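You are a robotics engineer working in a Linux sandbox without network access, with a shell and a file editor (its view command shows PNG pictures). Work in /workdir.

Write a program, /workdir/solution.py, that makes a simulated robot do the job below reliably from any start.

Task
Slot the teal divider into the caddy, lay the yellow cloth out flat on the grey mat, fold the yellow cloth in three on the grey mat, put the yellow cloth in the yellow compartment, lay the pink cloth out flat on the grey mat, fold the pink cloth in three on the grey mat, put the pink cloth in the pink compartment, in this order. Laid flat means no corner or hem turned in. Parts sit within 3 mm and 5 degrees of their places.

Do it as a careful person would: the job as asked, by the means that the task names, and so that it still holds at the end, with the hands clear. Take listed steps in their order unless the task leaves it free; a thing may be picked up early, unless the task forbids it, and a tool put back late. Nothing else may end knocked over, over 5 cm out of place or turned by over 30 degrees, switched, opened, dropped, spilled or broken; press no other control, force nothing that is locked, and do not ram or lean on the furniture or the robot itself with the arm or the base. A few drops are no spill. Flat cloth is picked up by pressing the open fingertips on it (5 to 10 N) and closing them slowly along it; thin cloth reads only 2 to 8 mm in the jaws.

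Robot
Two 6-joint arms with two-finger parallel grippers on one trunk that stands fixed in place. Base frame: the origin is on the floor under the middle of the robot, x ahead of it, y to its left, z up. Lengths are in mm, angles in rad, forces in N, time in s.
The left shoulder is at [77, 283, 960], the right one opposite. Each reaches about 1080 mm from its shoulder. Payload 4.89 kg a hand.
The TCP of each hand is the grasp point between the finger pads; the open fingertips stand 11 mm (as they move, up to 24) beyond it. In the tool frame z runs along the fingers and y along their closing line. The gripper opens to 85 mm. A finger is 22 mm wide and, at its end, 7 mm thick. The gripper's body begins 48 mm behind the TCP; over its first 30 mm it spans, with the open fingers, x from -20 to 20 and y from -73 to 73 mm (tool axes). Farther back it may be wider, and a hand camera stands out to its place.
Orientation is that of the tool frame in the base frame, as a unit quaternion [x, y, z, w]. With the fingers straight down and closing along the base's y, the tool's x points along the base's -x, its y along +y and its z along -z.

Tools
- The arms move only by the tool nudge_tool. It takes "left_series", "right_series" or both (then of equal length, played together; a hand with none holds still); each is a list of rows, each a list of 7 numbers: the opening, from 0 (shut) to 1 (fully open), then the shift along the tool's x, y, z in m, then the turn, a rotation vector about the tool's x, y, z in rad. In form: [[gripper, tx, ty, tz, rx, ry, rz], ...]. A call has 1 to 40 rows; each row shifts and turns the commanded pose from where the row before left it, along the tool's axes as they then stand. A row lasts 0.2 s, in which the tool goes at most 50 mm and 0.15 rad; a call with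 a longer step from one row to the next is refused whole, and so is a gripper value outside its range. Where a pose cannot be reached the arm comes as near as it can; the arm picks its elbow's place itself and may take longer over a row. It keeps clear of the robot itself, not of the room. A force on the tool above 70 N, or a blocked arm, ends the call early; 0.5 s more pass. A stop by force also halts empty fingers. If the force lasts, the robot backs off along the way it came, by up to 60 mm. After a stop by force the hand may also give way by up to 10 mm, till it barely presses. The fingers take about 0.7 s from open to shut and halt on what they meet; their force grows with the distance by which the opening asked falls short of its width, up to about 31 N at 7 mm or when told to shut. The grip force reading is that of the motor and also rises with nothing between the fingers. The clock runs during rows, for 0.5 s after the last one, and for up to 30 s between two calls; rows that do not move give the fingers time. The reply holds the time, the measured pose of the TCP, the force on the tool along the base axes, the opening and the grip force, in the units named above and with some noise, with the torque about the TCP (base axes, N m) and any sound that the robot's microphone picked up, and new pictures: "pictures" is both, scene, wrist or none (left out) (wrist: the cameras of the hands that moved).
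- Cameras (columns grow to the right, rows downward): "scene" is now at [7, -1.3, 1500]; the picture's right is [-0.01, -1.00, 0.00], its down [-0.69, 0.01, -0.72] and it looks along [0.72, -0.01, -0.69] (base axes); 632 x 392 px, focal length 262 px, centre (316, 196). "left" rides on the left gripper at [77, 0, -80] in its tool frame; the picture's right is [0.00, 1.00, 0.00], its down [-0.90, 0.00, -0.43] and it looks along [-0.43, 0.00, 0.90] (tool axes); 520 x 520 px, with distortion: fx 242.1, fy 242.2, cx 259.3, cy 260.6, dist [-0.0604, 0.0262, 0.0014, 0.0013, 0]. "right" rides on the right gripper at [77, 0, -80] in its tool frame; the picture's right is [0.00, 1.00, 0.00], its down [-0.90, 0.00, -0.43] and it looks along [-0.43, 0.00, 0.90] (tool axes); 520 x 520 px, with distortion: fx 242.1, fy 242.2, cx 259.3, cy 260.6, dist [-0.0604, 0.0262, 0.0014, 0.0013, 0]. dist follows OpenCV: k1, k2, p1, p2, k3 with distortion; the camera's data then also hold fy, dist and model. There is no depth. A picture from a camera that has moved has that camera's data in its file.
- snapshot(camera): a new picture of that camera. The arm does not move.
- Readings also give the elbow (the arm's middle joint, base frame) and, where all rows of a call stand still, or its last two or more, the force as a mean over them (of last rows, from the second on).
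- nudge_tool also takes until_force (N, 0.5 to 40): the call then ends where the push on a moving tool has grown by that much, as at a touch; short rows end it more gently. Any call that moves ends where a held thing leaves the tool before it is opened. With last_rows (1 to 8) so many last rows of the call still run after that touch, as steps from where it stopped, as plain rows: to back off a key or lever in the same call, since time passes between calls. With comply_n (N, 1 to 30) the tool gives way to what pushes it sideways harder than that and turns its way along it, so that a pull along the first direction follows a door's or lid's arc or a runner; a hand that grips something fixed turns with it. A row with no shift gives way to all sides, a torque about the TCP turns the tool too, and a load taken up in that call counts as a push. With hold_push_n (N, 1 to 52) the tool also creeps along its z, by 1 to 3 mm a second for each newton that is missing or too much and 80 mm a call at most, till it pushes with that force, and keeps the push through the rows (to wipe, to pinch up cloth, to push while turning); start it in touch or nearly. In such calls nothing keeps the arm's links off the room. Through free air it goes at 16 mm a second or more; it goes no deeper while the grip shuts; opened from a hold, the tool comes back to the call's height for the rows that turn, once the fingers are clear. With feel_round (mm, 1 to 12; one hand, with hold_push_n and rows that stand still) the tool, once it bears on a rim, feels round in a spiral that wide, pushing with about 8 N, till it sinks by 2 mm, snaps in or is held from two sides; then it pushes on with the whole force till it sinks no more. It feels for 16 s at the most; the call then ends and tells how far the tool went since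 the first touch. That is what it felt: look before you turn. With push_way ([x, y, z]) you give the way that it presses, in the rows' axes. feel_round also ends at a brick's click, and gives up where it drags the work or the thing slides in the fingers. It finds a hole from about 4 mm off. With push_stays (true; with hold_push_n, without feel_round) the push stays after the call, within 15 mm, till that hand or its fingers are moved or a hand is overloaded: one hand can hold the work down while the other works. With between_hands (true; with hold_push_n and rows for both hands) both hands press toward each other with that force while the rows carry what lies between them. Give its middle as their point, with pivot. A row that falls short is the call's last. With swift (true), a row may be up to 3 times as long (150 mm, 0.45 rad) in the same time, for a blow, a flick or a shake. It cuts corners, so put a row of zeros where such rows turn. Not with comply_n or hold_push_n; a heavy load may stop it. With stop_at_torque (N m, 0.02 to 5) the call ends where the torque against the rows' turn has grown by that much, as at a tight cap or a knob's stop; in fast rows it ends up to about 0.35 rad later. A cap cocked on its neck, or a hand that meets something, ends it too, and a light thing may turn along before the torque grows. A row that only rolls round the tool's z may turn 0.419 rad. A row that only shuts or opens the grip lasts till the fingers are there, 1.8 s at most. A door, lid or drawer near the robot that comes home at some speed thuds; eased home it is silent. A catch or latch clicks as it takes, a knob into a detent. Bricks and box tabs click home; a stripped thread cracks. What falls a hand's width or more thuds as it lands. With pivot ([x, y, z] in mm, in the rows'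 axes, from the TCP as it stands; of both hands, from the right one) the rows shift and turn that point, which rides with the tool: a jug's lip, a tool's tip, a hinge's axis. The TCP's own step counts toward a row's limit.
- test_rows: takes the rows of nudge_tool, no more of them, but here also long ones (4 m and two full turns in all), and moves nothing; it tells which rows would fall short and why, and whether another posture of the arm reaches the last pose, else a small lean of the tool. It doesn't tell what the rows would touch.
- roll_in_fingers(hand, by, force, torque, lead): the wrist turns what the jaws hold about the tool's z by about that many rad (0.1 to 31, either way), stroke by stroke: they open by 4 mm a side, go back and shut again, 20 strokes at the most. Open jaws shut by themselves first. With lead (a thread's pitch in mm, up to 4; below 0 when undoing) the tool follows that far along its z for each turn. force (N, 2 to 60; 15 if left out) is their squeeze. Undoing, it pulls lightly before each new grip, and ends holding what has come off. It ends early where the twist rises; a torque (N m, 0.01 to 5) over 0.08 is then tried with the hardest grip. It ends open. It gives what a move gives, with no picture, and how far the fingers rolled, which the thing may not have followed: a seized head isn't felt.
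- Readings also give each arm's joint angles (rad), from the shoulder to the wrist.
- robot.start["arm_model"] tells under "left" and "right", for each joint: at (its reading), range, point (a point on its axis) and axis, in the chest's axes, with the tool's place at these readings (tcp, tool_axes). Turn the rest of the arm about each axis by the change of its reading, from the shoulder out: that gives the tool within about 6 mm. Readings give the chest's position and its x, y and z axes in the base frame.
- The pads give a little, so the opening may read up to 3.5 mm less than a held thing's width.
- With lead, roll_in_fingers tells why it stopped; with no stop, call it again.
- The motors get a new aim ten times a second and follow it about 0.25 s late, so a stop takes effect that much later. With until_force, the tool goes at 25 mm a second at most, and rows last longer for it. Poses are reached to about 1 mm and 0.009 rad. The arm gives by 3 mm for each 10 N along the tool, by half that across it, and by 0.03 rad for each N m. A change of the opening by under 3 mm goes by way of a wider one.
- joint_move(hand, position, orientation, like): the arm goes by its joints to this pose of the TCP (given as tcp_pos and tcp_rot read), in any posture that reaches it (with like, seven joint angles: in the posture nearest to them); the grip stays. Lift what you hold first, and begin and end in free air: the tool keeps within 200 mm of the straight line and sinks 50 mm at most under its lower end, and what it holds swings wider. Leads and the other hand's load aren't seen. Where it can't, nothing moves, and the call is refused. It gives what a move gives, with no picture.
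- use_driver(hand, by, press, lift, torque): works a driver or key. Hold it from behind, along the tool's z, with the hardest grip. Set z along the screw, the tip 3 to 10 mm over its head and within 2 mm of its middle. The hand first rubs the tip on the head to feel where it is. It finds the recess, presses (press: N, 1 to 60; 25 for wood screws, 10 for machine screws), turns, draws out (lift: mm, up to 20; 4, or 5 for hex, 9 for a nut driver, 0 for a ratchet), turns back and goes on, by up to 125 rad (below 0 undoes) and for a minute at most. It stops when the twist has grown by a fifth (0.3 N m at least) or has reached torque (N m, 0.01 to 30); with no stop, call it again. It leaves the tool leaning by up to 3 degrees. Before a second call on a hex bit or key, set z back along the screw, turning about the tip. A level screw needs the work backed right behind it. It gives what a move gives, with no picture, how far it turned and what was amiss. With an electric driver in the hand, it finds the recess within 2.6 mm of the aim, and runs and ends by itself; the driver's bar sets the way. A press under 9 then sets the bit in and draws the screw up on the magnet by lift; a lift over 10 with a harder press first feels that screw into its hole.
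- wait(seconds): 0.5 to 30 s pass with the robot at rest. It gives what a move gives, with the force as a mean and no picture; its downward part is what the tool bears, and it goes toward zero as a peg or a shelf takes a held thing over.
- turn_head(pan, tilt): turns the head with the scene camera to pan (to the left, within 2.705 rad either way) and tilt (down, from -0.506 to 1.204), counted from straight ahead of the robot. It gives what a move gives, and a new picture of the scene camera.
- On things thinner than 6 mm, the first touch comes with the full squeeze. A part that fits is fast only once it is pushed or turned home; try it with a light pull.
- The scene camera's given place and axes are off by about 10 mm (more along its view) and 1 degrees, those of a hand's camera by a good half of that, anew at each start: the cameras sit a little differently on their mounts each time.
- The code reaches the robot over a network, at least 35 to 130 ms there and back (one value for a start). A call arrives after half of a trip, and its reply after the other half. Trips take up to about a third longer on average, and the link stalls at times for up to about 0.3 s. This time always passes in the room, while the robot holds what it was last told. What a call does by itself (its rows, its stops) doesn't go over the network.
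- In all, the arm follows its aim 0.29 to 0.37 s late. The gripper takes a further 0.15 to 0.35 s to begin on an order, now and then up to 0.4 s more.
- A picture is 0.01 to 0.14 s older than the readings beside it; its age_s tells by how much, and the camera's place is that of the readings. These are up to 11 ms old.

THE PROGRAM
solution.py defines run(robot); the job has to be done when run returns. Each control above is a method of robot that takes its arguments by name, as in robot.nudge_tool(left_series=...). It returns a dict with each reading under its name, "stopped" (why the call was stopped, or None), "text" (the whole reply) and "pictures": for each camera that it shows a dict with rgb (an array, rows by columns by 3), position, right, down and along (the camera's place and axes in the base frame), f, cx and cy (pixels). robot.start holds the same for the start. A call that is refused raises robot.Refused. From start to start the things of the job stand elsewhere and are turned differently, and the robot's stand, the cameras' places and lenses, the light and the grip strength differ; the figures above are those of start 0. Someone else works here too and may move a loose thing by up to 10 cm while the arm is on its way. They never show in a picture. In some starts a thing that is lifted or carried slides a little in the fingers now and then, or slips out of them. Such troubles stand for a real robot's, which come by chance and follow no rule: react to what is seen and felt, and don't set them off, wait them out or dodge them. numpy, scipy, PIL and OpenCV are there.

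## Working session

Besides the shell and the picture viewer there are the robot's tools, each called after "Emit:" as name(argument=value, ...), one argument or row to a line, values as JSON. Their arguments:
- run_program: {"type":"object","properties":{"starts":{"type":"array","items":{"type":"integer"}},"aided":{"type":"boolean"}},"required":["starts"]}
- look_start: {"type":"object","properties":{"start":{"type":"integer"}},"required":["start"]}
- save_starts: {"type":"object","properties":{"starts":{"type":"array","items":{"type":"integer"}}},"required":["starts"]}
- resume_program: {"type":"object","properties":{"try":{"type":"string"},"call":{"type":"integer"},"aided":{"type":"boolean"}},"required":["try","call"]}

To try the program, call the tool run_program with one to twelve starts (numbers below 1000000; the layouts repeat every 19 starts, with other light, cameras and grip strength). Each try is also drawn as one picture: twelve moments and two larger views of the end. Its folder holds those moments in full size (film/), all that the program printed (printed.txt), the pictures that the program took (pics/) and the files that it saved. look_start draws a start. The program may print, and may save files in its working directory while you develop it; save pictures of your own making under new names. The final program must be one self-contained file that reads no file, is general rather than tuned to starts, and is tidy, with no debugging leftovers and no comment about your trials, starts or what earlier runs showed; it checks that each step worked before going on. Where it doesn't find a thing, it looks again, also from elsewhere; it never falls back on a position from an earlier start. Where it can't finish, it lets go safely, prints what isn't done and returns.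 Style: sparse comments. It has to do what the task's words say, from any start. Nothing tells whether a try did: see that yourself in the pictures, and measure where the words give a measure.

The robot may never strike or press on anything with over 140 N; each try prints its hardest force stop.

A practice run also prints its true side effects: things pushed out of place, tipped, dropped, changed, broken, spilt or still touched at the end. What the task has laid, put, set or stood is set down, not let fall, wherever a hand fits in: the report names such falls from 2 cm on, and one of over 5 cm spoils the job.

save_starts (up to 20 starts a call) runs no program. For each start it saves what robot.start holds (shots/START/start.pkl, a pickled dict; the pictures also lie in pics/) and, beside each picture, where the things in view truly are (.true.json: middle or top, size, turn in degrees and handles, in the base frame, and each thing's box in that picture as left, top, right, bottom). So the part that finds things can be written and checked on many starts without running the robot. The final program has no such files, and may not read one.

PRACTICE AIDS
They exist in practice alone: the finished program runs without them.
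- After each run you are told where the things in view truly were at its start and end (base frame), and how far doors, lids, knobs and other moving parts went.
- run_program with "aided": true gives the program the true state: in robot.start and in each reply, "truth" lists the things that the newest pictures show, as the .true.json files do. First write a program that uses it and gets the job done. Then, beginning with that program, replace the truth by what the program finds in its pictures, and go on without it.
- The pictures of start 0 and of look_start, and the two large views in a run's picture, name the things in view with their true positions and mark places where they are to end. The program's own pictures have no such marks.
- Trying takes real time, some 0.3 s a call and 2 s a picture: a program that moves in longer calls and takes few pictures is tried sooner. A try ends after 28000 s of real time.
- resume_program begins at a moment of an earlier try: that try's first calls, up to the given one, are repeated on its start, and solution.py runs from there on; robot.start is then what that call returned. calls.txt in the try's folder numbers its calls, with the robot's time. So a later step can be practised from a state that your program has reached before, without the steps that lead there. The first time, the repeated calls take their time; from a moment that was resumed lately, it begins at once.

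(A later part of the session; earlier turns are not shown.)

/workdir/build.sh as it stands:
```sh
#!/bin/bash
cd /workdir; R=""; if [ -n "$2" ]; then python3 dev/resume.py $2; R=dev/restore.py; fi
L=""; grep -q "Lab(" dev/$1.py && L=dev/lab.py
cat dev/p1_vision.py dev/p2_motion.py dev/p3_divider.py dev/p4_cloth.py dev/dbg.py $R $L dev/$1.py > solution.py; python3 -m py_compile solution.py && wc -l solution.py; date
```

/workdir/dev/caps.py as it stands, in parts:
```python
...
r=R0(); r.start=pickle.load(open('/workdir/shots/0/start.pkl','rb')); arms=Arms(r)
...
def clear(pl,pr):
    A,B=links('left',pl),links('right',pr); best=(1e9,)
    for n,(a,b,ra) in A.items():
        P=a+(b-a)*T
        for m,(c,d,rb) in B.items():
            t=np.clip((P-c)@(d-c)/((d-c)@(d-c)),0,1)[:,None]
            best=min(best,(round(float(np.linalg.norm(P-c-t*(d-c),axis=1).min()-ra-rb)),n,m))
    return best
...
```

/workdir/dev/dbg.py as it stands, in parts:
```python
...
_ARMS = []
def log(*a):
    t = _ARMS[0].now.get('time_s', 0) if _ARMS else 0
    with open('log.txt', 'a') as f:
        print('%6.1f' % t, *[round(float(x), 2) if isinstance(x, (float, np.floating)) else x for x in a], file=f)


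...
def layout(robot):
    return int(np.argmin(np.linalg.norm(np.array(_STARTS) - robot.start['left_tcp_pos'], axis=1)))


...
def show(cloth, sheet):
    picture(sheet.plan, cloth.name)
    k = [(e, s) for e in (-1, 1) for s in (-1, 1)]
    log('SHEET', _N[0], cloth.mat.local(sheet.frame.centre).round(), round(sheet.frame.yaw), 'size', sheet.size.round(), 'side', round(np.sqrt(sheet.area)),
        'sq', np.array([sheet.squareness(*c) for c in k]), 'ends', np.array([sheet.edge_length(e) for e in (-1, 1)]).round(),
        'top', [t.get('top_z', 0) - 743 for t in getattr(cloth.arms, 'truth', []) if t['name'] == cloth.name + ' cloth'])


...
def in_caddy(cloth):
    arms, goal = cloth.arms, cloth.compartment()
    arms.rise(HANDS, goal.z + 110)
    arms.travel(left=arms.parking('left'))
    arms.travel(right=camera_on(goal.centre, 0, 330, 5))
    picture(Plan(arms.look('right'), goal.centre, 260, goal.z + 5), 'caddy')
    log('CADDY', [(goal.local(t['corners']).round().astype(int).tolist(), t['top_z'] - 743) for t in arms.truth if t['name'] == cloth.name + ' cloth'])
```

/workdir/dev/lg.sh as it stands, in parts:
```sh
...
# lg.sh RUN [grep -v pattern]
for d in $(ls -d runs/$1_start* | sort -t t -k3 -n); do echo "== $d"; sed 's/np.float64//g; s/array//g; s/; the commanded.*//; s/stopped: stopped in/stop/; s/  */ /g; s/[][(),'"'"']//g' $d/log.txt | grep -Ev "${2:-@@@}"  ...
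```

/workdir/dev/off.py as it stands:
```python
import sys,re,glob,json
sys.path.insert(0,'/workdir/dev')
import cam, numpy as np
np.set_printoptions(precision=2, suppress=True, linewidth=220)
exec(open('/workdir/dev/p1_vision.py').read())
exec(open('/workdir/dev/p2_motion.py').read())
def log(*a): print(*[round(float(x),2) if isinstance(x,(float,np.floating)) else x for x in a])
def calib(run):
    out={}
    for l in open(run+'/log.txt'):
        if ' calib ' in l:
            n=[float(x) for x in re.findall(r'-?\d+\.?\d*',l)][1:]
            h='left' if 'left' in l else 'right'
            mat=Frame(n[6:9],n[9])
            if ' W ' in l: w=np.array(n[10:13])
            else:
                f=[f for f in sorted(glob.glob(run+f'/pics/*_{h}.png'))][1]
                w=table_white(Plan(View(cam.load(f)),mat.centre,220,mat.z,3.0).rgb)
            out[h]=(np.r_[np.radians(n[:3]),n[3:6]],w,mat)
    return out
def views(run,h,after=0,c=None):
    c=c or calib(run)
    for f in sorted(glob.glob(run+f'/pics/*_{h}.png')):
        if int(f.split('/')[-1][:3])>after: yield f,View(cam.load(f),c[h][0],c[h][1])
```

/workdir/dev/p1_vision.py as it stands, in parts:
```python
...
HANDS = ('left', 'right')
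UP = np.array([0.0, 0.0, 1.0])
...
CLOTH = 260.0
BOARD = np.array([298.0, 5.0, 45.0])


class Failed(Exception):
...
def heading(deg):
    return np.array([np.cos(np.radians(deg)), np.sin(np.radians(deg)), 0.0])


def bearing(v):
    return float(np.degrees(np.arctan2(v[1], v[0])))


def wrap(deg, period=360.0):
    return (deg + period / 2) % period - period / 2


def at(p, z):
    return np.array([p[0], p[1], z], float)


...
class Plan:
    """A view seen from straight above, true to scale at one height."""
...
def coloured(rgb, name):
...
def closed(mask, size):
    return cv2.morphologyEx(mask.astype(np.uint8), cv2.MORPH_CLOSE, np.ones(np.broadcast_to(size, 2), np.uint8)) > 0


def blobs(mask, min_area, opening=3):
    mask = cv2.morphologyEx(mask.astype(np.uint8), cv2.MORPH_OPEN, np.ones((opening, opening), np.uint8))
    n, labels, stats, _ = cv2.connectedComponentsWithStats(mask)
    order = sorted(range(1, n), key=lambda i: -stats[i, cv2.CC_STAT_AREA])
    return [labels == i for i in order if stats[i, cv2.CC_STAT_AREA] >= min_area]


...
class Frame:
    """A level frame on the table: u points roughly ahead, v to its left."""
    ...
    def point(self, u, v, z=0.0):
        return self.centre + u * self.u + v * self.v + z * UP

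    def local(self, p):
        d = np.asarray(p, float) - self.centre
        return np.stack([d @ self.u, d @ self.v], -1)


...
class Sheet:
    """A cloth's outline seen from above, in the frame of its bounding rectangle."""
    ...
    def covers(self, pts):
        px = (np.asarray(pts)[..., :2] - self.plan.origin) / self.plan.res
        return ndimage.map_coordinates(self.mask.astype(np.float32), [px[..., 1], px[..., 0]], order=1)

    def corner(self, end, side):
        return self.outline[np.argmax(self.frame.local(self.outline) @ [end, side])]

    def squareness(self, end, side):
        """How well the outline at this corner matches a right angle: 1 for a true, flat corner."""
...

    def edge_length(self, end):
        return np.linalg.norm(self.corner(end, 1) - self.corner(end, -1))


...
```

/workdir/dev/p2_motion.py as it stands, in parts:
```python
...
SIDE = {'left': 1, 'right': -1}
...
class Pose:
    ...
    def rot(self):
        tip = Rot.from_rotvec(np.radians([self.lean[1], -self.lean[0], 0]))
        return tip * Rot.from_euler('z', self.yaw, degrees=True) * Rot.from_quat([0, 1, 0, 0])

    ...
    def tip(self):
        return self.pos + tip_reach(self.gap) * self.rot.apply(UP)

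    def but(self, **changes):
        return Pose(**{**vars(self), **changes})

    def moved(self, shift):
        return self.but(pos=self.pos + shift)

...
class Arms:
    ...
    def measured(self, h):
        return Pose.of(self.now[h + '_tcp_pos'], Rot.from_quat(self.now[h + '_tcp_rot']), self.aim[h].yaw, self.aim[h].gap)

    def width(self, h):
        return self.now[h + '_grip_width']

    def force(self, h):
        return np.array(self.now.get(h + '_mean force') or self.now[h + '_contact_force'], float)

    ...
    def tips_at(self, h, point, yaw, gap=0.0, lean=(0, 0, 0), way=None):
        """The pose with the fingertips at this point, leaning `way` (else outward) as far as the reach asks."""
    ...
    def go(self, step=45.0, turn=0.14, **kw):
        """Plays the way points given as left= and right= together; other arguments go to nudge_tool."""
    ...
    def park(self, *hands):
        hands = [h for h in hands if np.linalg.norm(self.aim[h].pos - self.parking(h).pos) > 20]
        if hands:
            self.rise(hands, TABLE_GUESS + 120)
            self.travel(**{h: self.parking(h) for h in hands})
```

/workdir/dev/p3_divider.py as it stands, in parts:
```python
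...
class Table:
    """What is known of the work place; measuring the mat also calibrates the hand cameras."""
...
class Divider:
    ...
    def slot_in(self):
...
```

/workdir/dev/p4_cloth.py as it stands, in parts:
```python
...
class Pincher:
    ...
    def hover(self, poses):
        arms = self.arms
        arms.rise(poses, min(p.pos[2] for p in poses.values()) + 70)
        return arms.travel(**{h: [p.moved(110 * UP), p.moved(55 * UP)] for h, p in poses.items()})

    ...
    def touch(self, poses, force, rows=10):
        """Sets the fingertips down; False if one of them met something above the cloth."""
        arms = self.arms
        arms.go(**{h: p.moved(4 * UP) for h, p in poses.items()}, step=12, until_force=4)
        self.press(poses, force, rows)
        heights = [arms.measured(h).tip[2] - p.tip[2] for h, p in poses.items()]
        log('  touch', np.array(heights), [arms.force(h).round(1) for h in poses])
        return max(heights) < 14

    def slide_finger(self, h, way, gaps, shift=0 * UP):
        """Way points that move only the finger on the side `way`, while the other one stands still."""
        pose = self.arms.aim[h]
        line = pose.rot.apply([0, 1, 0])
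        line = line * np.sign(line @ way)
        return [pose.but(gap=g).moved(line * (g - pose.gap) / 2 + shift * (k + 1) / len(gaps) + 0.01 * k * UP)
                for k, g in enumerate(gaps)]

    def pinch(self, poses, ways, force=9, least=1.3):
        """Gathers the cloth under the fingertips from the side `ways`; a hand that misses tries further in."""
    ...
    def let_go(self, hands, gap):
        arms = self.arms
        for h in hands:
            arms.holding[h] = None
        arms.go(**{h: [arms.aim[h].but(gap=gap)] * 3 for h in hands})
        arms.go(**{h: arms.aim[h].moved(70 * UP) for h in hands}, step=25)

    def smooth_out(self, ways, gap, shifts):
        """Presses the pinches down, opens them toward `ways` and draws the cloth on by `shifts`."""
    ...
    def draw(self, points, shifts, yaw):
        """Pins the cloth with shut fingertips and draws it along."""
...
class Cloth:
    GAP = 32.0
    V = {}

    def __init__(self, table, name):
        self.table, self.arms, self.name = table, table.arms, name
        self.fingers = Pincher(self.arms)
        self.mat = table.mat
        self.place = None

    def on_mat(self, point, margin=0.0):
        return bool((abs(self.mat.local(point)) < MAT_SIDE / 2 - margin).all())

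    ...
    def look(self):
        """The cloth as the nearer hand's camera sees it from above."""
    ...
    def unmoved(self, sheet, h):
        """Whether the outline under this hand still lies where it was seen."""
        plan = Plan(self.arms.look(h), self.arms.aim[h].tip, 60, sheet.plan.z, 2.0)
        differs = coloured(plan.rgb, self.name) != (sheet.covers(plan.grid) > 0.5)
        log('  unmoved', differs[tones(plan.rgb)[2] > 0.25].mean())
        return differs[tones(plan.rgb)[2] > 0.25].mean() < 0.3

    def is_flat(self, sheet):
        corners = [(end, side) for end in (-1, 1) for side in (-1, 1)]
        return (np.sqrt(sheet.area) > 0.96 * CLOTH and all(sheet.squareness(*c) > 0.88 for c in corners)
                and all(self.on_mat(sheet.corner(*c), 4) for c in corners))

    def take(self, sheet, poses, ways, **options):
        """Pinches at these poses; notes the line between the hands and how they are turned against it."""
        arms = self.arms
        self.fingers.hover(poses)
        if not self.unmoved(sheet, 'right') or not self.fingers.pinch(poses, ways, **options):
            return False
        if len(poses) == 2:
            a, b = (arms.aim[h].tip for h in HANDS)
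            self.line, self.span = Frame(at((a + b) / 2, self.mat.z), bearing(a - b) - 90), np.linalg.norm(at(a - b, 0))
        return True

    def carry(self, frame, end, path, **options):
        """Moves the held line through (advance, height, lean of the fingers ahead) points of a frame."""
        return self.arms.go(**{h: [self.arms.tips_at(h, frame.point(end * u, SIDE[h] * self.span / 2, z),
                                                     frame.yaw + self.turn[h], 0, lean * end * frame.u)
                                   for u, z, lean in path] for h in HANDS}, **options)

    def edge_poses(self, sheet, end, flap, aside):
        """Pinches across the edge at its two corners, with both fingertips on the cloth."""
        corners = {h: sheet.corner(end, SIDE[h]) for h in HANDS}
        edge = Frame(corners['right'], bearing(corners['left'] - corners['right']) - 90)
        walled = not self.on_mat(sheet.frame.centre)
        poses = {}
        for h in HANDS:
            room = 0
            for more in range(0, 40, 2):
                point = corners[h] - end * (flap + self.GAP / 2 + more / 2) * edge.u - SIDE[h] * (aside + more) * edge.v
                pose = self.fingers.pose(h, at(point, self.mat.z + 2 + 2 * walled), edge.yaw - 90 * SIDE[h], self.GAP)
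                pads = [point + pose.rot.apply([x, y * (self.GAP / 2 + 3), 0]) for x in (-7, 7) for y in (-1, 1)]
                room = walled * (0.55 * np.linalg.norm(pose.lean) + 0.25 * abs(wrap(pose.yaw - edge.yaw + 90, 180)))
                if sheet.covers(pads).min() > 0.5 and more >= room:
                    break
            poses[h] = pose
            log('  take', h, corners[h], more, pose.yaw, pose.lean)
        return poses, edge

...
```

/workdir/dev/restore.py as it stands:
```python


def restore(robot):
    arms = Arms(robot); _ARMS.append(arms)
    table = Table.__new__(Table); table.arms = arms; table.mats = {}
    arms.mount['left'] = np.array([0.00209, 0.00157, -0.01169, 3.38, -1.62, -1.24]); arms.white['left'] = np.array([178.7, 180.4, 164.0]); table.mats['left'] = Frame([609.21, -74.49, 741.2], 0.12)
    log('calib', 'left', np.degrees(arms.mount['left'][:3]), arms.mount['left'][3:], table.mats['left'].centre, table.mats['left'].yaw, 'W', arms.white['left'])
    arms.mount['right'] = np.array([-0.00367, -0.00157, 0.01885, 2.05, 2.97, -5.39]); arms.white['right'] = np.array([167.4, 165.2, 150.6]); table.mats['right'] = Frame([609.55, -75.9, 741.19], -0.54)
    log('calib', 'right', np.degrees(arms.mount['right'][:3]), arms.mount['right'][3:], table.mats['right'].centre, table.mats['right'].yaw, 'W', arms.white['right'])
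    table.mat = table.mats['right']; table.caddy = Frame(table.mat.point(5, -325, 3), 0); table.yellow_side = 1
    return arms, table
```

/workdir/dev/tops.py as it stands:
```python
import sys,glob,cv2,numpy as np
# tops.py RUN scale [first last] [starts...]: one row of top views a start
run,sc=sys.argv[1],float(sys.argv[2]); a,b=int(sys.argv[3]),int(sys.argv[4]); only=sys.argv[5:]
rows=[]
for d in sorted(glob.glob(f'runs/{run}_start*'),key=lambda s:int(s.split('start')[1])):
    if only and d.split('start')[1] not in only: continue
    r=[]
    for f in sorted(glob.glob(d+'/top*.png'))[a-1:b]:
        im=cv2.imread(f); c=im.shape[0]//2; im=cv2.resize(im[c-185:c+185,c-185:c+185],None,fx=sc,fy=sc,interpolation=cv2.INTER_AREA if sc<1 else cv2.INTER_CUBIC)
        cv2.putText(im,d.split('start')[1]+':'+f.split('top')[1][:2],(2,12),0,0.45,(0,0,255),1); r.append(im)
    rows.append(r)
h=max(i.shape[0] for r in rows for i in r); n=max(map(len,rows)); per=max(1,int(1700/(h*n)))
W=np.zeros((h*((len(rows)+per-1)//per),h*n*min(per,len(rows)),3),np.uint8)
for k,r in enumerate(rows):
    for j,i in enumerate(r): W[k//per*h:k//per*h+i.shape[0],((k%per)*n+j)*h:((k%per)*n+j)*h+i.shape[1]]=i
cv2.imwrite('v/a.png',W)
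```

View /workdir/v/a.png

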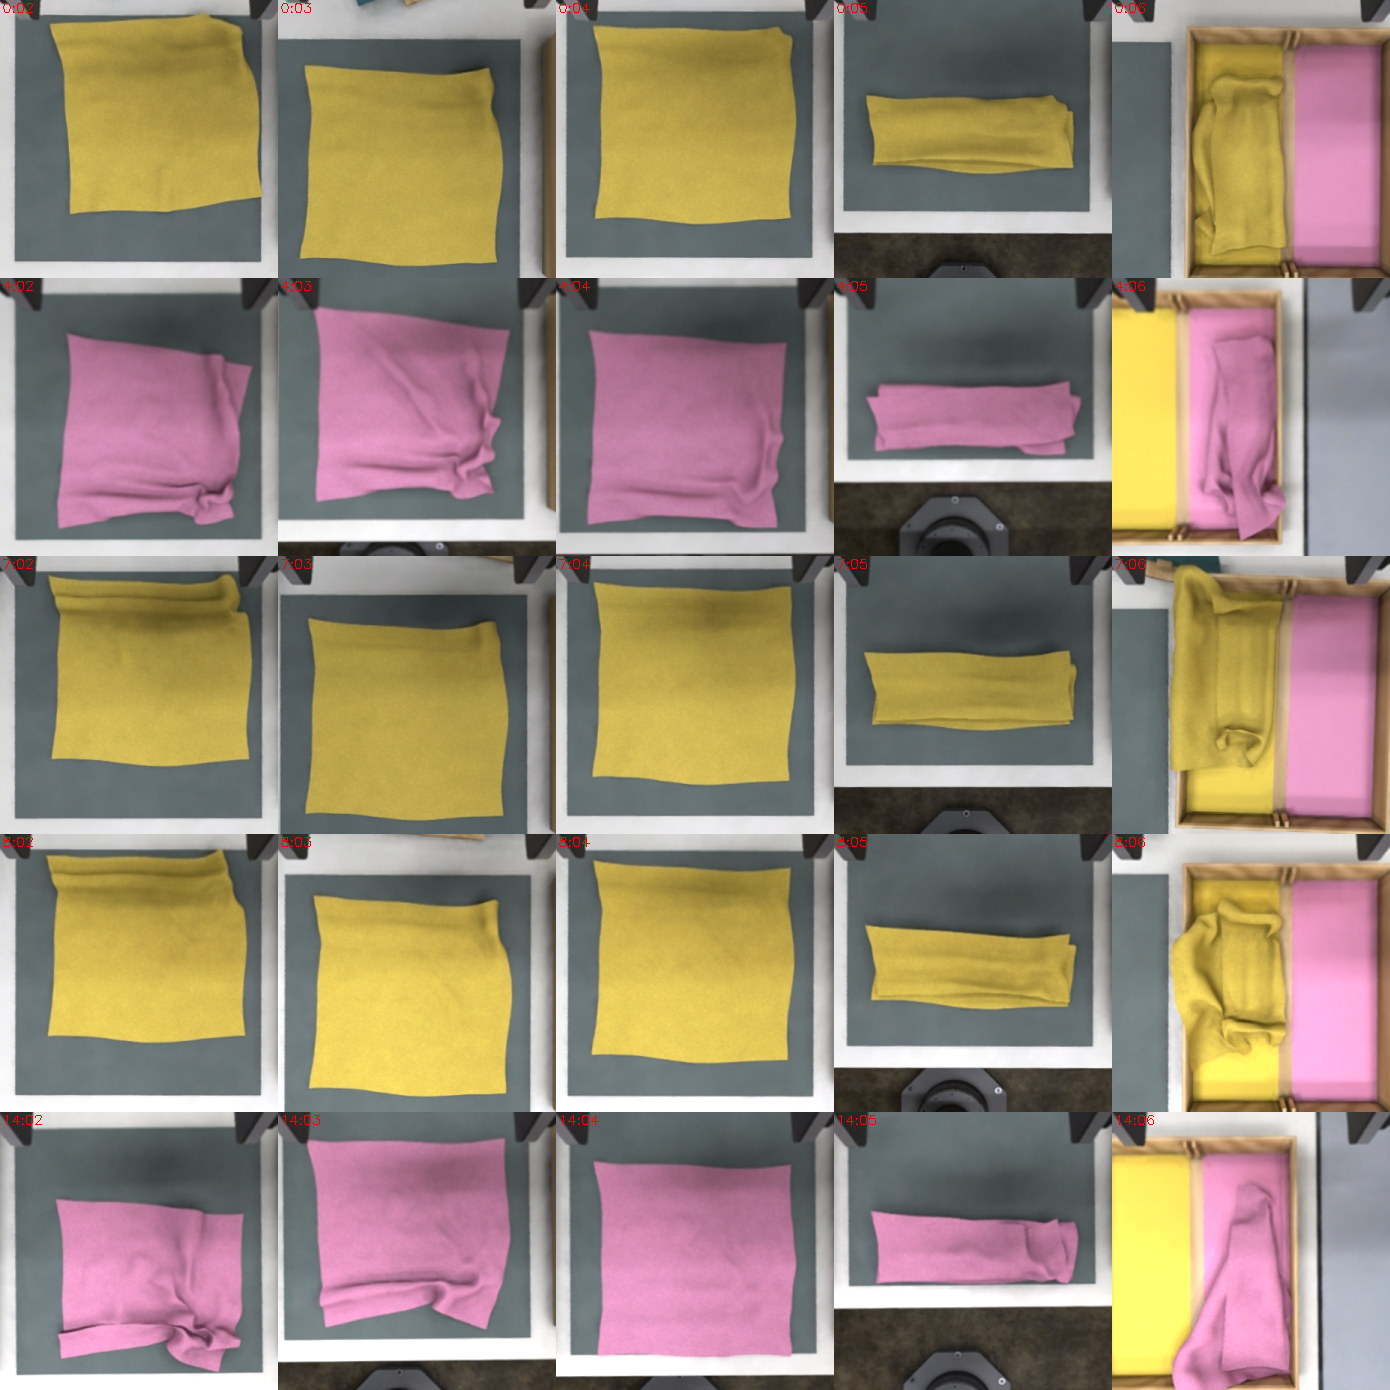

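```bash
cd /workdir; python3 dev/tops.py 019 0.56 2 7 1 2 5 6 12 13 16; cp v/a.png v/b.png; python3 - <<'E'
import glob,cv2,numpy as np
ims=[]
for s in (0,1,5,14,7,8,12,16):
    f=sorted(glob.glob(f'/workdir/runs/019_start{s}/pics/*_scene.png'))[-1]
    im=cv2.imread(f); ims.append(cv2.putText(cv2.resize(im[90:290,250:470],None,fx=1.8,fy=1.8,interpolation=cv2.INTER_CUBIC),str(s),(3,14),0,0.5,(0,0,255)))
cv2.imwrite('/workdir/v/a.png',np.vstack([np.hstack(ims[:4]),np.hstack(ims[4:])]))
E
grep -h -A4 carried runs/019_start{7,8,12,16}/log.txt | cut -c1-160
```

```text
 167.6   carried True [1.8, 2.5] [ -0. -35.   0.]
 171.8    stopped: stopped in row 8 (right hand): the force on the tool changed by as much as was asked; the commanded pose now lies on the row's line, as far a
 171.8   lowered False
 190.6 CADDY [([[163, 88], [-95, 106], [-96, 1], [129, -34]], 41.0)]
--
 159.3   carried True [2.9, 2.9] [ -0. -35.   0.]
 163.9    stopped: stopped in row 8 (right hand): the force on the tool changed by as much as was asked; the commanded pose now lies on the row's line, as far a
 163.9   lowered False
 180.2 CADDY [([[85, -34], [70, 67], [-130, 76], [-95, -39]], 52.0)]
--
 185.8   carried True [2.6, 2.2] [ -0.25 -35.     0.  ]
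 190.2    stopped: stopped in row 8 (left hand): the force on the tool changed by as much as was asked; the commanded pose now lies on the row's line, as far al
 190.2   lowered False
 208.2 CADDY [([[120, -21], [116, 81], [-136, 87], [-90, -27]], 41.0)]
--
 164.4   carried True [2.3, 2.4] [  1.28 -36.71   0.  ]
 169.0    stopped: stopped in row 8 (right hand): the force on the tool changed by as much as was asked; the commanded pose now lies on the row's line, as far a
 169.0   lowered False
 185.0 CADDY [([[93, -28], [91, 51], [-124, 48], [-84, -35]], 46.0)]
```

View /workdir/v/b.png

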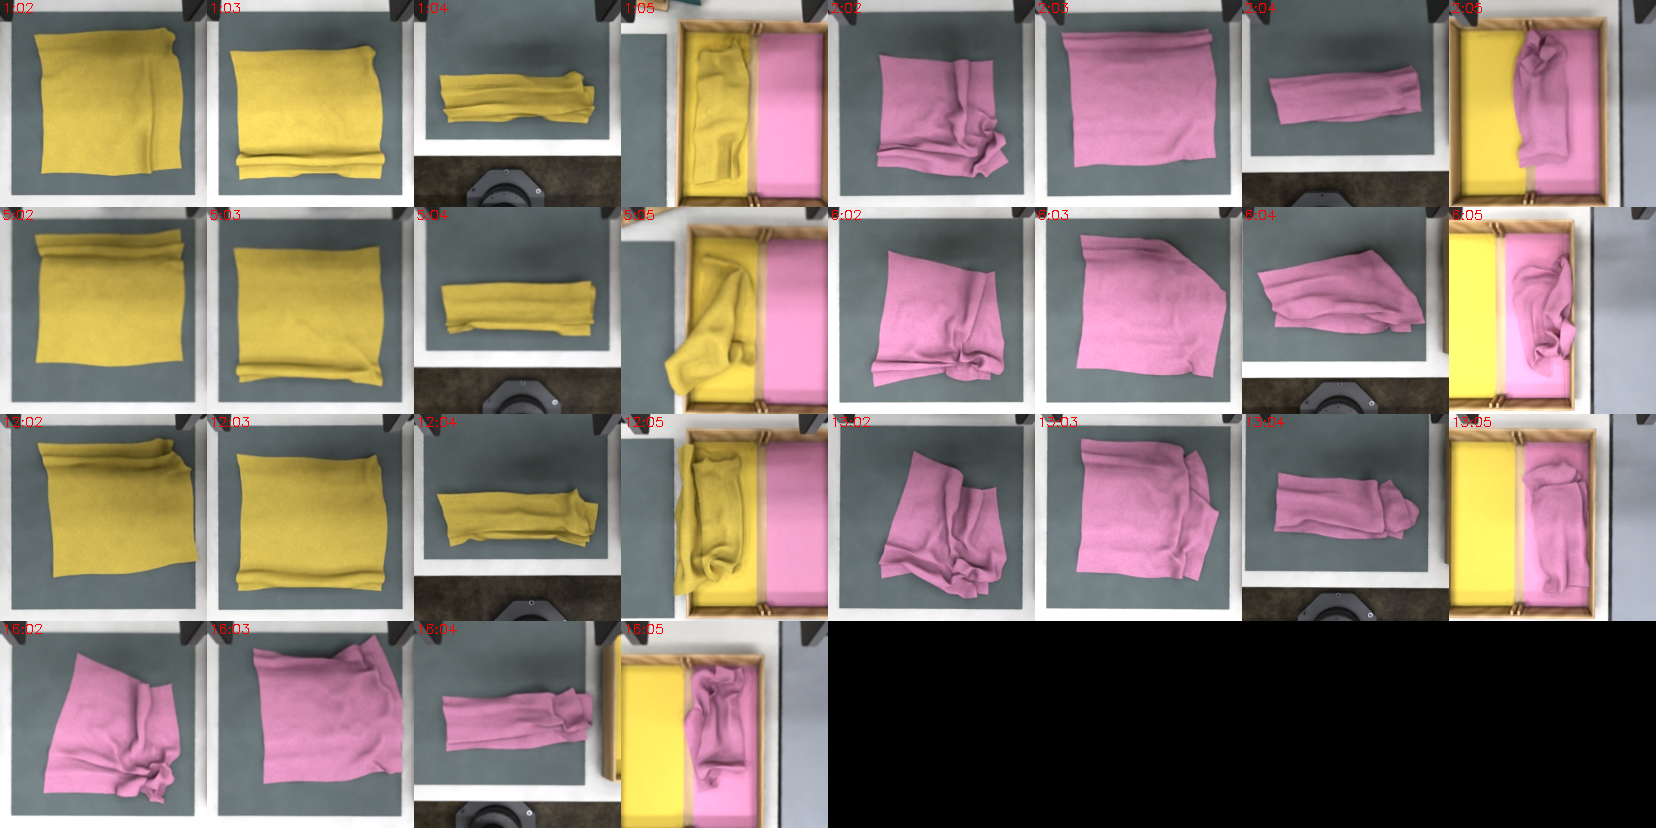

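View /workdir/v/a.png

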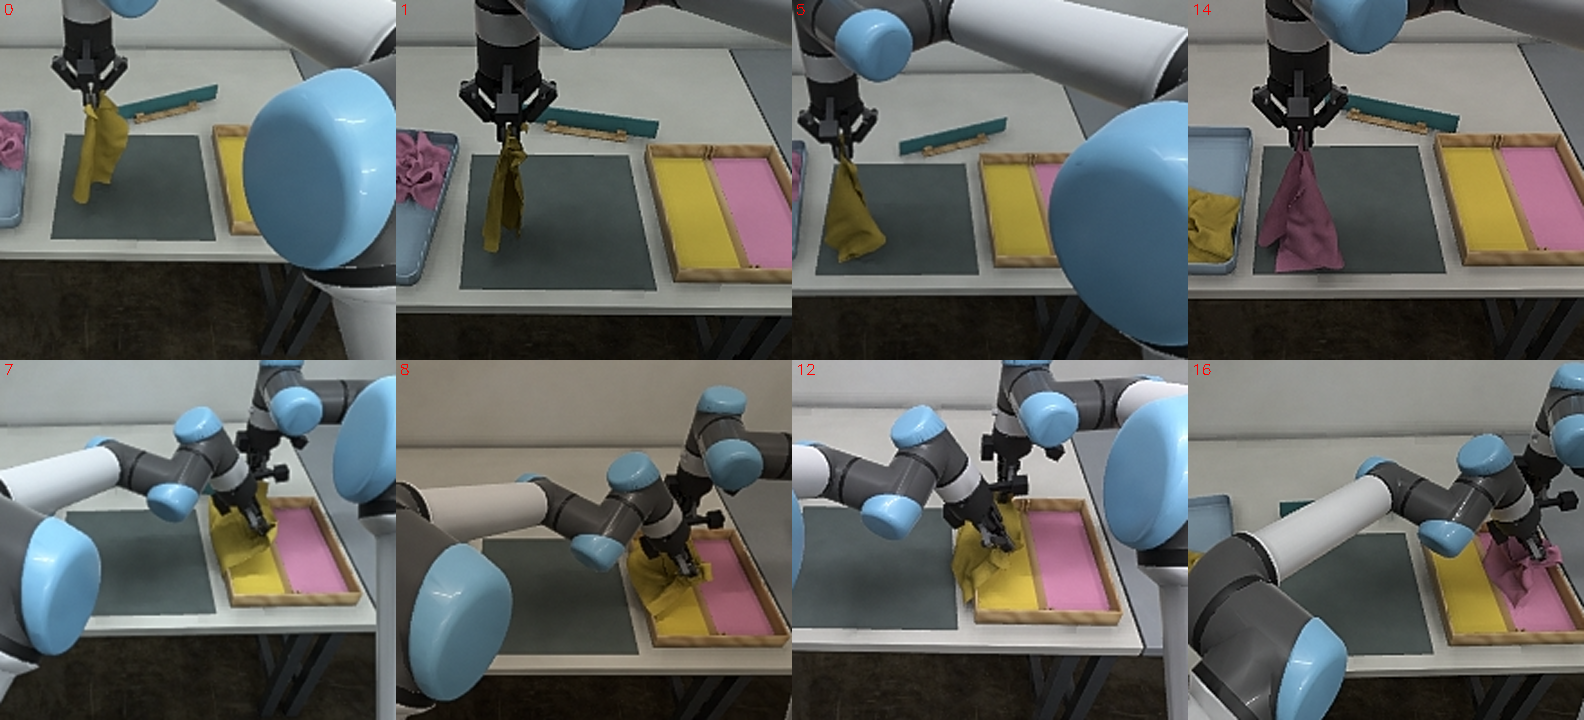

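```bash
cd /workdir; for s in 0 7 8 14 4 2; do grep -B2 -E "^ *1[23].* pinched" runs/019_start$s/log.txt | grep -E "touch|pinched" | sed 's/array//g; s/  */ /g; s/[][(),'"'"']//g' | tr '\n' '|'; echo; done; grep -h unmoved runs/019_*/log.txt | awk '{print $3}' | sort -n | tail -5 | tr '\n' ' '; cat > /tmp/r.py <<'E'
exec(open('/workdir/dev/caps.py').read().split("if __name__")[0])
print([j['range'] for j in r.start['arm_model']['right']['joints']] if 'joints' in r.start['arm_model']['right'] else r.start['arm_model']['right']['range'])
for mat in ((610,-75),(660,25),(660,-75),(710,75),(710,-75),(760,25),(760,-25),(760,-125)):
  for dy in (-285,-415):
    o=[]
    for lean in (0,15,25,35):
        worst=(999,); 
        for t,z in ((0,70),(.25,110),(.5,110),(.75,110),(1,110),(1,10)):
            f=Frame((mat[0]-110+115*t,mat[1]+dy*t,742),90*t)
            P={h:arms.tips_at(h,f.point(0,SIDE[h]*112,z),f.yaw-90*SIDE[h],0,-f.u*lean*min(1,2*t)*(h=='left')) for h in HANDS}
            worst=min(worst,clear(P['left'],P['right'])+(t,))
        o.append((worst[0],worst[3],P['left'].lean[:2].round().astype(int).tolist()))
    print(mat,dy,o)
E
python3 /tmp/r.py
```

```text
 123.3 touch 1.14 1.24 -1.6 0.6 8.  -0.2 -0.2 7.8| 127.7 pinched left 1.9 right 0.0| 132.7 touch 1.24 -2.5 -0.7 8.6| 136.2 pinched right 2.1|
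 125.1 touch 0.7 0.8 -2.  0.8 8.1 -1.6 -0.4 8.3| 128.7 pinched left 0.0 right 1.8| 133.8 touch 0.8 -2.4 -0.4 8.3| 137.3 pinched left 1.9|
 123.5 touch 1.03 1.04 -1.6 1.  8.4 -1.7 -0.6 7.8| 127.2 pinched left 2.1 right 2.0|
 120.7 touch 2.54 2.54 -1.3 0.9 8.2 -2.4 -0.5 8.4| 124.7 pinched left 2.2 right 0.0| 130.0 touch 2.24 -2.6 -0.5 8.7| 133.6 pinched right 2.5|
 125.1 touch 1.61 1.51 -1.5 1.1 8.4 -1.8 -0.6 8.3| 129.1 pinched left 0.0 right 1.6| 134.3 touch 1.51 -1.8 1.  7.3| 138.5 pinched left 1.8|
 126.2 touch 1.83 1.73 -0.5 0.8 8.  -1.9 -0.2 8.2| 130.2 pinched left 0.0 right 1.7| 135.6 touch 1.83 -2.4 1.2 8.4| 139.3 pinched left 2.7|
0.16 0.16 0.16 0.17 0.17 [[-2.96706, 2.96706], [-1.65806, 1.95477], [0.0, 0.0], [0.03491, 2.86234], [-1.15192, 4.76475], [-2.96706, 2.96706], [-3.05433, 3.05433]]
(610, -75) -285 [(12, 1, [0, 0]), (26, 1, [0, -15]), (53, 1, [0, -25]), (86, 1, [0, -35])]
(610, -75) -415 [(14, 0.75, [11, -22]), (47, 0.75, [5, -26]), (50, 1, [1, -27]), (73, 1, [0, -35])]
(660, 25) -285 [(10, 1, [0, 0]), (35, 1, [0, -15]), (66, 1, [0, -25]), (99, 1, [0, -35])]
(660, 25) -415 [(25, 0.75, [4, -7]), (24, 1, [0, -15]), (51, 1, [0, -25]), (83, 1, [0, -35])]
(660, -75) -285 [(21, 1, [2, -3]), (26, 1, [0, -15]), (54, 1, [0, -25]), (86, 1, [0, -35])]
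(660, -75) -415 [(15, 0.75, [15, -28]), (49, 0.75, [9, -31]), (81, 0.75, [5, -34]), (82, 1, [1, -37])]
(710, 75) -285 [(11, 1, [0, 0]), (41, 1, [0, -15]), (72, 1, [0, -25]), (105, 1, [0, -35])]
(710, 75) -415 [(27, 1, [3, -5]), (28, 1, [0, -15]), (56, 1, [0, -25]), (89, 1, [0, -35])]
(710, -75) -285 [(25, 0.75, [6, -8]), (26, 1, [0, -15]), (54, 1, [0, -25]), (87, 1, [0, -35])]
(710, -75) -415 [(42, 0.75, [22, -36]), (50, 0.75, [14, -39]), (82, 0.75, [10, -42]), (114, 0.75, [7, -47])]
(760, 25) -285 [(10, 1, [0, 0]), (35, 1, [0, -15]), (65, 1, [0, -25]), (98, 1, [0, -35])]
(760, 25) -415 [(26, 0.75, [13, -18]), (65, 1, [6, -23]), (60, 1, [1, -27]), (84, 1, [0, -35])]
(760, -25) -285 [(32, 0.75, [5, -6]), (30, 1, [0, -15]), (60, 1, [0, -25]), (93, 1, [0, -35])]
(760, -25) -415 [(39, 0.75, [19, -28]), (59, 0.75, [12, -33]), (91, 0.75, [9, -38]), (110, 1, [5, -42])]
(760, -125) -285 [(39, 0.75, [15, -21]), (58, 0.75, [8, -26]), (83, 1, [5, -32]), (82, 1, [0, -35])]
(760, -125) -415 [(55, 0.5, [32, -51]), (100, 0.5, [32, -66]), (112, 0.75, [32, -76]), (121, 0.75, [32, -86])]
```

```bash
cd /workdir; python3 - <<'E'
import re
s=open('dev/p1_vision.py').read()
s=s.replace('''    def edge_length(self, end):
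''','''    def corner_angle(self, end, side):
        """The outline's angle close to the corner, in degrees; a turned-in corner is blunt."""
        ring = np.array([heading(deg) for deg in range(0, 360, 3)])
        return 360 * self.covers(self.corner(end, side) + 14 * ring).mean()

    def sides(self):
        corners = np.array([self.corner(*c) for c in CORNERS])
        return np.linalg.norm(corners - np.roll(corners, 1, 0), axis=1)

    def edge_length(self, end):
''').replace("BOARD = np.array([298.0, 5.0, 45.0])\n","BOARD = np.array([298.0, 5.0, 45.0])\nCORNERS = ((-1, -1), (-1, 1), (1, 1), (1, -1))\n")
open('dev/p1_vision.py','w').write(s)
E
cat > dev/resheet.py <<'E'
exec(open('/workdir/dev/off.py').read())
import cv2
def sheet_of(f):
    im=cv2.imread(f)[::-1,::-1,::-1].transpose(1,0,2)/215.
    p=Plan.__new__(Plan); p.origin=np.array([-260.,-260]); p.res=1.; p.z=0; p.rgb=im.astype(np.float32)
    name=f.split('_')[-1][:-4]
    m=coloured(p.rgb,name); m[:75]=0
    return Sheet(p,blobs(closed(m,3),3600)[0])
if __name__=='__main__':
  for a in sys.argv[2:]:
    s,k=a.split(':'); sh=sheet_of(glob.glob(f'runs/{sys.argv[1]}_start{s}/top{int(k):02d}*')[0])
    print(a,round(np.sqrt(sh.area)),sh.sides().round(),[round(sh.corner_angle(*c)) for c in CORNERS])
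E
python3 dev/resheet.py 019 0:2 0:3 0:4 4:3 4:4 7:3 7:4 8:3 8:4 14:3 14:4 1:2 1:3 6:3; grep -h take runs/019_start{4,14,2,6,13,16}/log.txt | head -20 | cut -c1-110 | awk '$1<60'
```

```text
0:2 251 [227. 254. 250. 249.] [99, 94, 90, 137]
0:3 254 [254. 260. 254. 244.] [90, 86, 95, 121]
0:4 255 [240. 257. 254. 260.] [94, 90, 86, 133]
4:3 236 [217. 234. 257. 258.] [90, 94, 85, 102]
4:4 247 [244. 249. 255. 262.] [98, 98, 82, 94]
7:3 255 [256. 259. 256. 246.] [98, 95, 85, 119]
7:4 257 [255. 258. 255. 259.] [102, 90, 82, 103]
8:3 253 [254. 260. 253. 242.] [98, 90, 90, 99]
8:4 255 [251. 259. 255. 258.] [98, 90, 86, 94]
14:3 242 [251. 214. 248. 263.] [104, 94, 79, 94]
14:4 254 [253. 256. 256. 259.] [98, 94, 86, 94]
1:2 249 [241. 248. 245. 244.] [94, 90, 94, 141]
1:3 240 [230. 250. 228. 252.] [102, 90, 90, 130]
6:3 235 [166. 243. 236. 256.] [94, 94, 94, 174]
  44.2   take left [638.42 343.25 747.79] 0 -86.09 [0. 0. 0.]
  44.2   take right [649.42 182.25 747.79] 0 93.91 [0. 0. 0.]
  42.9   take left [721.69 294.57 746.96] 0 -89.29 [0. 0. 0.]
  42.9   take right [723.69 132.57 746.96] 0 90.71 [0. 0. 0.]
  41.6   take left [806.85 278.66 747.57] 0 -94.65 [0. 0. 0.]
  41.6   take right [793.85 118.66 747.57] 10 85.35 [ 1.46 17.94  0.  ]
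  41.5   take left [765.88 377.66 748.14] 0 -101.8 [0. 0. 0.]
  41.5   take right [732.88 219.66 748.14] 12 78.2 [ 4.09 19.58  0.  ]
  44.2   take left [716.25 380.54 748.89] 0 -76.66 [0. 0. 0.]
  44.2   take right [753.25 224.54 748.89] 24 73.34 [ 8.03 26.83  0.  ]
  41.9   take left [690.38 334.22 748.37] 0 -79.89 [0. 0. 0.]
  41.9   take right [718.38 177.22 748.37] 8 100.11 [-2.11 11.81  0.  ]
```

```bash
cd /workdir; python3 - <<'E'
s=open('dev/p4_cloth.py').read()
head=s[:s.index("    def is_flat(self, sheet):")]
head=head.replace("log('  touch', np.array(heights), [arms.force(h).round(1) for h in poses])","log('  touch', np.array(heights), [(arms.force(h).round(1), arms.now[h + '_ft_torque']) for h in poses])")
head=head.replace("    GAP = 32.0\n    V = {}\n","    GAP = 30.0\n    HEM = 12.0  # of cloth left outside a pinch at an edge\n    V = {}\n")
tail='''    def is_flat(self, sheet):
        return (np.sqrt(sheet.area) > 0.965 * CLOTH and sheet.sides().min() > 0.955 * CLOTH
                and all(sheet.corner_angle(*c) < 112 and self.on_mat(sheet.corner(*c), 4) for c in CORNERS))

    def take(self, sheet, poses, ways, **options):
        """Pinches at these poses; notes the line between the hands and how they are turned against it."""
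        arms = self.arms
        self.fingers.hover(poses)
        if not self.unmoved(sheet, 'right') or not self.fingers.pinch(poses, ways, **options):
            return False
        a, b = (arms.aim[h].tip for h in HANDS)
        self.line, self.span = Frame(at((a + b) / 2, self.mat.z), bearing(a - b) - 90), np.linalg.norm(at(a - b, 0))
        return True

    def held_at(self, frame, u, z, lean=0.0, left_lean=0.0):
        """The hands' poses with the held line across a frame, the fingers leaning along its u."""
        return {h: self.arms.tips_at(h, frame.point(u, SIDE[h] * self.span / 2, z), frame.yaw + self.turn[h], 0,
                                     (lean + left_lean * (h == 'left')) * frame.u) for h in HANDS}

    def follow(self, path, **options):
        return self.arms.go(**{h: [poses[h] for poses in path] for h in HANDS}, **options)

    def carry(self, frame, end, path, **options):
        """Moves the held line through (advance, height, lean of the fingers ahead) points toward this end of a frame."""
        return self.follow([self.held_at(frame, end * u, z, end * lean) for u, z, lean in path], **options)

    def edge_poses(self, sheet, end):
        """Pinches across the edge at its two corners, with both fingertips on the cloth and clear of a tub's walls."""
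        corners = {h: sheet.corner(end, SIDE[h]) for h in HANDS}
        edge = Frame(corners['right'], bearing(corners['left'] - corners['right']) - 90)
        walled = not self.on_mat(sheet.frame.centre)
        poses = {}
        for h in HANDS:
            for more in range(0, 40, 2):
                point = corners[h] - end * (self.HEM + 4 * walled + self.GAP / 2) * edge.u - SIDE[h] * (15 + more) * edge.v
                pose = self.fingers.pose(h, at(point, self.mat.z + 2 + 2 * walled), edge.yaw - 90 * SIDE[h], self.GAP)
                pads = [point + pose.rot.apply([x, y * (self.GAP / 2 + 3), 0]) for x in (-7, 7) for y in (-1, 1)]
                room = sheet.size[1] / 2 - abs(sheet.frame.local(point)[1])
                needed = 23 + 0.55 * np.linalg.norm(pose.lean) + 0.25 * abs(wrap(pose.yaw - sheet.frame.yaw + 90, 180))
                if sheet.covers(pads).min() > 0.5 and room >= walled * needed:
                    break
            poses[h] = pose
            log('  take', h, corners[h], more, pose.yaw, pose.lean)
        return poses, edge

    def best_end(self, sheet):
        return max((-1, 1), key=lambda e: min(sheet.squareness(e, s) for s in (-1, 1)) + sheet.edge_length(e) / 1000)

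    def draw_nearer(self, sheet):
        """The left hand draws the near corners to where the right hand reaches them too."""
        self.arms.park('right')
        frame = sheet.frame
        for side in (-1, 1):
            corner = frame.local(sheet.corner(-1, side))
            point = frame.point(corner[0] + 14, side * min(side * corner[1] - 14, sheet.size[1] / 2 - 25))
            self.fingers.draw({'left': at(point, self.mat.z + 4)}, {'left': -85 * frame.u}, frame.yaw)

    def lay(self, sheet, end):
        """Lifts the cloth by an edge, pulls that taut and draws the cloth out over the mat."""
        arms, mat = self.arms, self.mat
        poses, edge = self.edge_poses(sheet, end)
        if end < 0 and np.linalg.norm(poses['right'].lean) > self.V.get('far', 14):
            self.draw_nearer(sheet)
            return False
        if not self.take(sheet, poses, {h: end * edge.u for h in HANDS}):
            return False
        self.turn = {h: poses[h].yaw - edge.yaw for h in HANDS}
        hang = CLOTH - self.HEM - self.GAP
        self.carry(self.line, end, [(-10, 50, 0), (-90, hang + 45, 0)], step=35)
        self.carry(mat, end, [(-150, hang + 45, 0)], step=40)
        self.span = CLOTH
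        self.carry(mat, end, [(-150, hang + 45, 0)], step=4, until_force=1.5)
        self.span = np.linalg.norm(arms.aim['left'].tip - arms.aim['right'].tip) - 4
        log('  span', self.span)
        last = 150 - self.HEM - self.GAP
        self.carry(mat, end, [(-150, hang + 5, 0), (-105, hang - 35, 22), (0, hang / 2, 45), (last - 30, 36, 45), (last - 5, 24, 45)], step=30)
        self.carry(mat, end, [(last - 9, 9, 32), (last - 13, 6, 0)], step=8)
        self.fingers.smooth_out({h: end * mat.u for h in HANDS}, 40, {h: 13 * end * mat.u + 3 * SIDE[h] * mat.v for h in HANDS})
        self.place = mat.centre
        return True

    def draw_edge(self, sheet, end):
        """Draws the two corners at this end apart and along the mat, which pulls the wrinkles out."""
        frame, mat = sheet.frame, self.mat
        points = {h: at(sheet.corner(end, SIDE[h]) - 13 * end * frame.u - 15 * SIDE[h] * frame.v, mat.z + 2) for h in HANDS}
        goals = {h: mat.point(145 if end > 0 else -127, SIDE[h] * (max(sheet.edge_length(end), CLOTH) / 2 - 14), 2) for h in HANDS}
        self.fingers.draw(points, {h: goals[h] - points[h] for h in HANDS}, frame.yaw)

    def spread(self):
        end, strokes = 0, 0
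        for _ in range(18):
            sheet = self.look()
            if end < 0 and self.is_flat(sheet):
                return sheet
            drawable = self.on_mat(sheet.frame.centre, 80) and np.sqrt(sheet.area) > 0.7 * CLOTH
            if end and drawable and strokes < 6:
                end, strokes = -end, strokes + 1
                self.draw_edge(sheet, end)
            else:
                end, strokes = self.best_end(sheet), 0
                end *= self.lay(sheet, end)
        raise Failed(f'the {self.name} cloth could not be laid flat')

    def fold(self, sheet):
        """Pinches the far crease and lays it just short of the near edge, so that three panels lie on each other."""
        arms, fingers, frame = self.arms, self.fingers, sheet.frame
        step = self.V.get('step', 18)
        poses, goals = {}, {}
        for h in HANDS:
            near, far = (sheet.corner(end, SIDE[h]) for end in (-1, 1))
            point = far + (near - far) / 3 + step / 3 * frame.u - 17 * SIDE[h] * frame.v
            for _ in range(20):
                if sheet.covers([point + 14 * SIDE[h] * frame.v + k * frame.u for k in (-20, 20)]).min() > 0.5:
                    break
                point = point - 2 * SIDE[h] * frame.v
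            poses[h] = fingers.pose(h, at(point, self.mat.z + 2), frame.yaw - 90 * SIDE[h], self.GAP)
            goals[h] = frame.point(frame.local(near)[0] + self.GAP / 2 + step, frame.local(point)[1] + SIDE[h])
        if not self.take(sheet, poses, {h: frame.u for h in HANDS}):
            return
        starts = {h: at(arms.aim[h].tip, frame.z) for h in HANDS}
        self.follow([{h: arms.tips_at(h, starts[h] + share * (goals[h] - starts[h]) + z * UP, poses[h].yaw, 0, lean * frame.u) for h in HANDS}
                     for share, z, lean in ((0.06, 24, 0), (0.25, 50, 0), (0.5, 59, 9), (0.78, 44, 27), (1, 12, 45))], step=12)
        arms.holding = {h: None for h in HANDS}
        self.follow([{h: arms.aim[h].but(gap=g).moved(UP * g / 3) for h in HANDS} for g in (10, 20, 20, 20)])
        self.follow([{h: arms.aim[h].moved(z * UP - u * frame.u) for h in HANDS} for u, z in ((34, 5), (45, 60))], step=10)
        self.place = frame.point(-80, 0)

    def compartment(self):
        table = self.table
        side = table.yellow_side * (1 if self.name == 'yellow' else -1)
        return Frame(table.caddy.point(0, 65 * side), table.caddy.yaw + 90)

    def take_strip(self, sheet):
        """Pinches the folded cloth at both ends of its near side, the outer fingers on the lowest panel's hem."""
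        frame, poses = sheet.frame, {}
        outline = frame.local(sheet.outline)
        gap, flap, tilt = self.V.get('gap', 30), self.V.get('flap', 9), self.V.get('tilt', 3)
        for h in HANDS:
            v = frame.local(sheet.corner(-1, SIDE[h]))[1] - 18 * SIDE[h]
            u = np.median(outline[(abs(outline[:, 1] - v) < 11) & (outline[:, 0] < 0), 0])
            poses[h] = self.arms.tips_at(h, at(frame.point(u + flap + gap / 2, v), self.mat.z + 3), frame.yaw - 90, gap, tilt * frame.u)
        self.turn = {h: -90 for h in HANDS}
        self.drop = sheet.size[0] - flap - gap
        return self.take(sheet, poses, {h: -frame.u for h in HANDS})

    def store(self, sheet):
        """Carries the folded cloth hanging from its long side and lays it down across the compartment."""
        arms, fingers, goal = self.arms, self.fingers, self.compartment()
        if not self.take_strip(sheet):
            return
        line = self.line
        self.span += 2
        self.carry(line, 1, [(6, 28, 0), (40, 70, 0), (45, 125, 0)], step=15)
        arms.look('scene')
        turning = [Frame(line.centre + t * (goal.centre - line.centre), line.yaw + t * (goal.yaw - line.yaw)) for t in np.linspace(0.2, 1, 5)]
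        log('  carried', self.follow([self.held_at(f, 42, 125, 0, -min(10 * k + 10, 25)) for k, f in enumerate(turning)], step=25),
            [arms.width(h) for h in HANDS], arms.aim['left'].lean)
        arms.look('right'); arms.look('left'); arms.look('scene')
        path = [self.held_at(goal, u, z, 0, -25) for u, z in ((44, 64), (26, 36), (-6, 9))]
        for poses in path:
            least = goal.z + 9 + max(np.linalg.norm(poses['left'].lean) - 27, 0) * 1.2
            poses['left'] = poses['left'].moved(UP * max(least - poses['left'].tip[2], 0))
        log('  lowered', self.follow(path[:1], step=15), self.follow(path[1:], step=8, until_force=4), arms.aim['left'].lean,
            [goal.local(arms.measured(h).tip).round().tolist() + [round(arms.measured(h).tip[2] - goal.z)] for h in HANDS])
        arms.holding['left'] = None
        arms.go(left=fingers.slide_finger('left', -goal.u, [8, 16, 22, 22, 22]))
        arms.go(left=arms.aim['left'].moved(-60 * arms.aim['left'].rot.apply(UP) + 60 * UP), step=20)
        fingers.smooth_out({'right': -goal.u}, 28, {'right': 0 * UP})
        if self.V.get('fix'):
            in_caddy(self)
            pose = arms.tips_at('right', goal.point(-4, self.span / 2, 4), goal.yaw - 90)
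            fingers.hover({'right': pose})
            fingers.touch({'right': pose}, 5, 4)
            fingers.smooth_out({'right': -goal.u}, 28, {'right': 0 * UP})
'''
open('dev/p4_cloth.py','w').write(head+tail)
s=open('dev/dbg.py').read()
s=s.replace("""'sq', np.array([sheet.squareness(*c) for c in k]), 'ends', np.array([sheet.edge_length(e) for e in (-1, 1)]).round(),""","""'ang', [round(sheet.corner_angle(*c)) for c in CORNERS], 'sides', sheet.sides().round(),""")
s=s.replace("log('CADDY', [(goal.local(","log('CADDY', [(Frame(goal.centre, goal.yaw - 90).local(")
open('dev/dbg.py','w').write(s)
E
cat > dev/e15.py <<'E'

def run(robot):
    arms = Arms(robot); _ARMS.append(arms)
    Cloth.V = {0: dict(tilt=3, step=18, fix=1), 12: dict(tilt=0, step=18), 7: dict(tilt=5, step=18, fix=1), 2: dict(tilt=3, step=22, fix=1),
               4: dict(tilt=3, step=18, gap=38), 6: dict(tilt=5, step=22), 14: dict(tilt=0, step=22, gap=38, fix=1), 5: dict(tilt=3, step=14, flap=7)}[layout(robot)]
    log('VARIANT', Cloth.V)
    table = Table(arms)
    Divider(table).slot_in()
    for name in ('yellow', 'pink'):
        cloth = Cloth(table, name)
        try:
            cloth.fold(cloth.spread())
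            cloth.store(cloth.look())
        except Slipped:
            cloth.fingers.let_go(HANDS, 40)
        in_caddy(cloth)
E
./build.sh e15
```

```text
1250 solution.py
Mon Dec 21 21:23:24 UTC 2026
```

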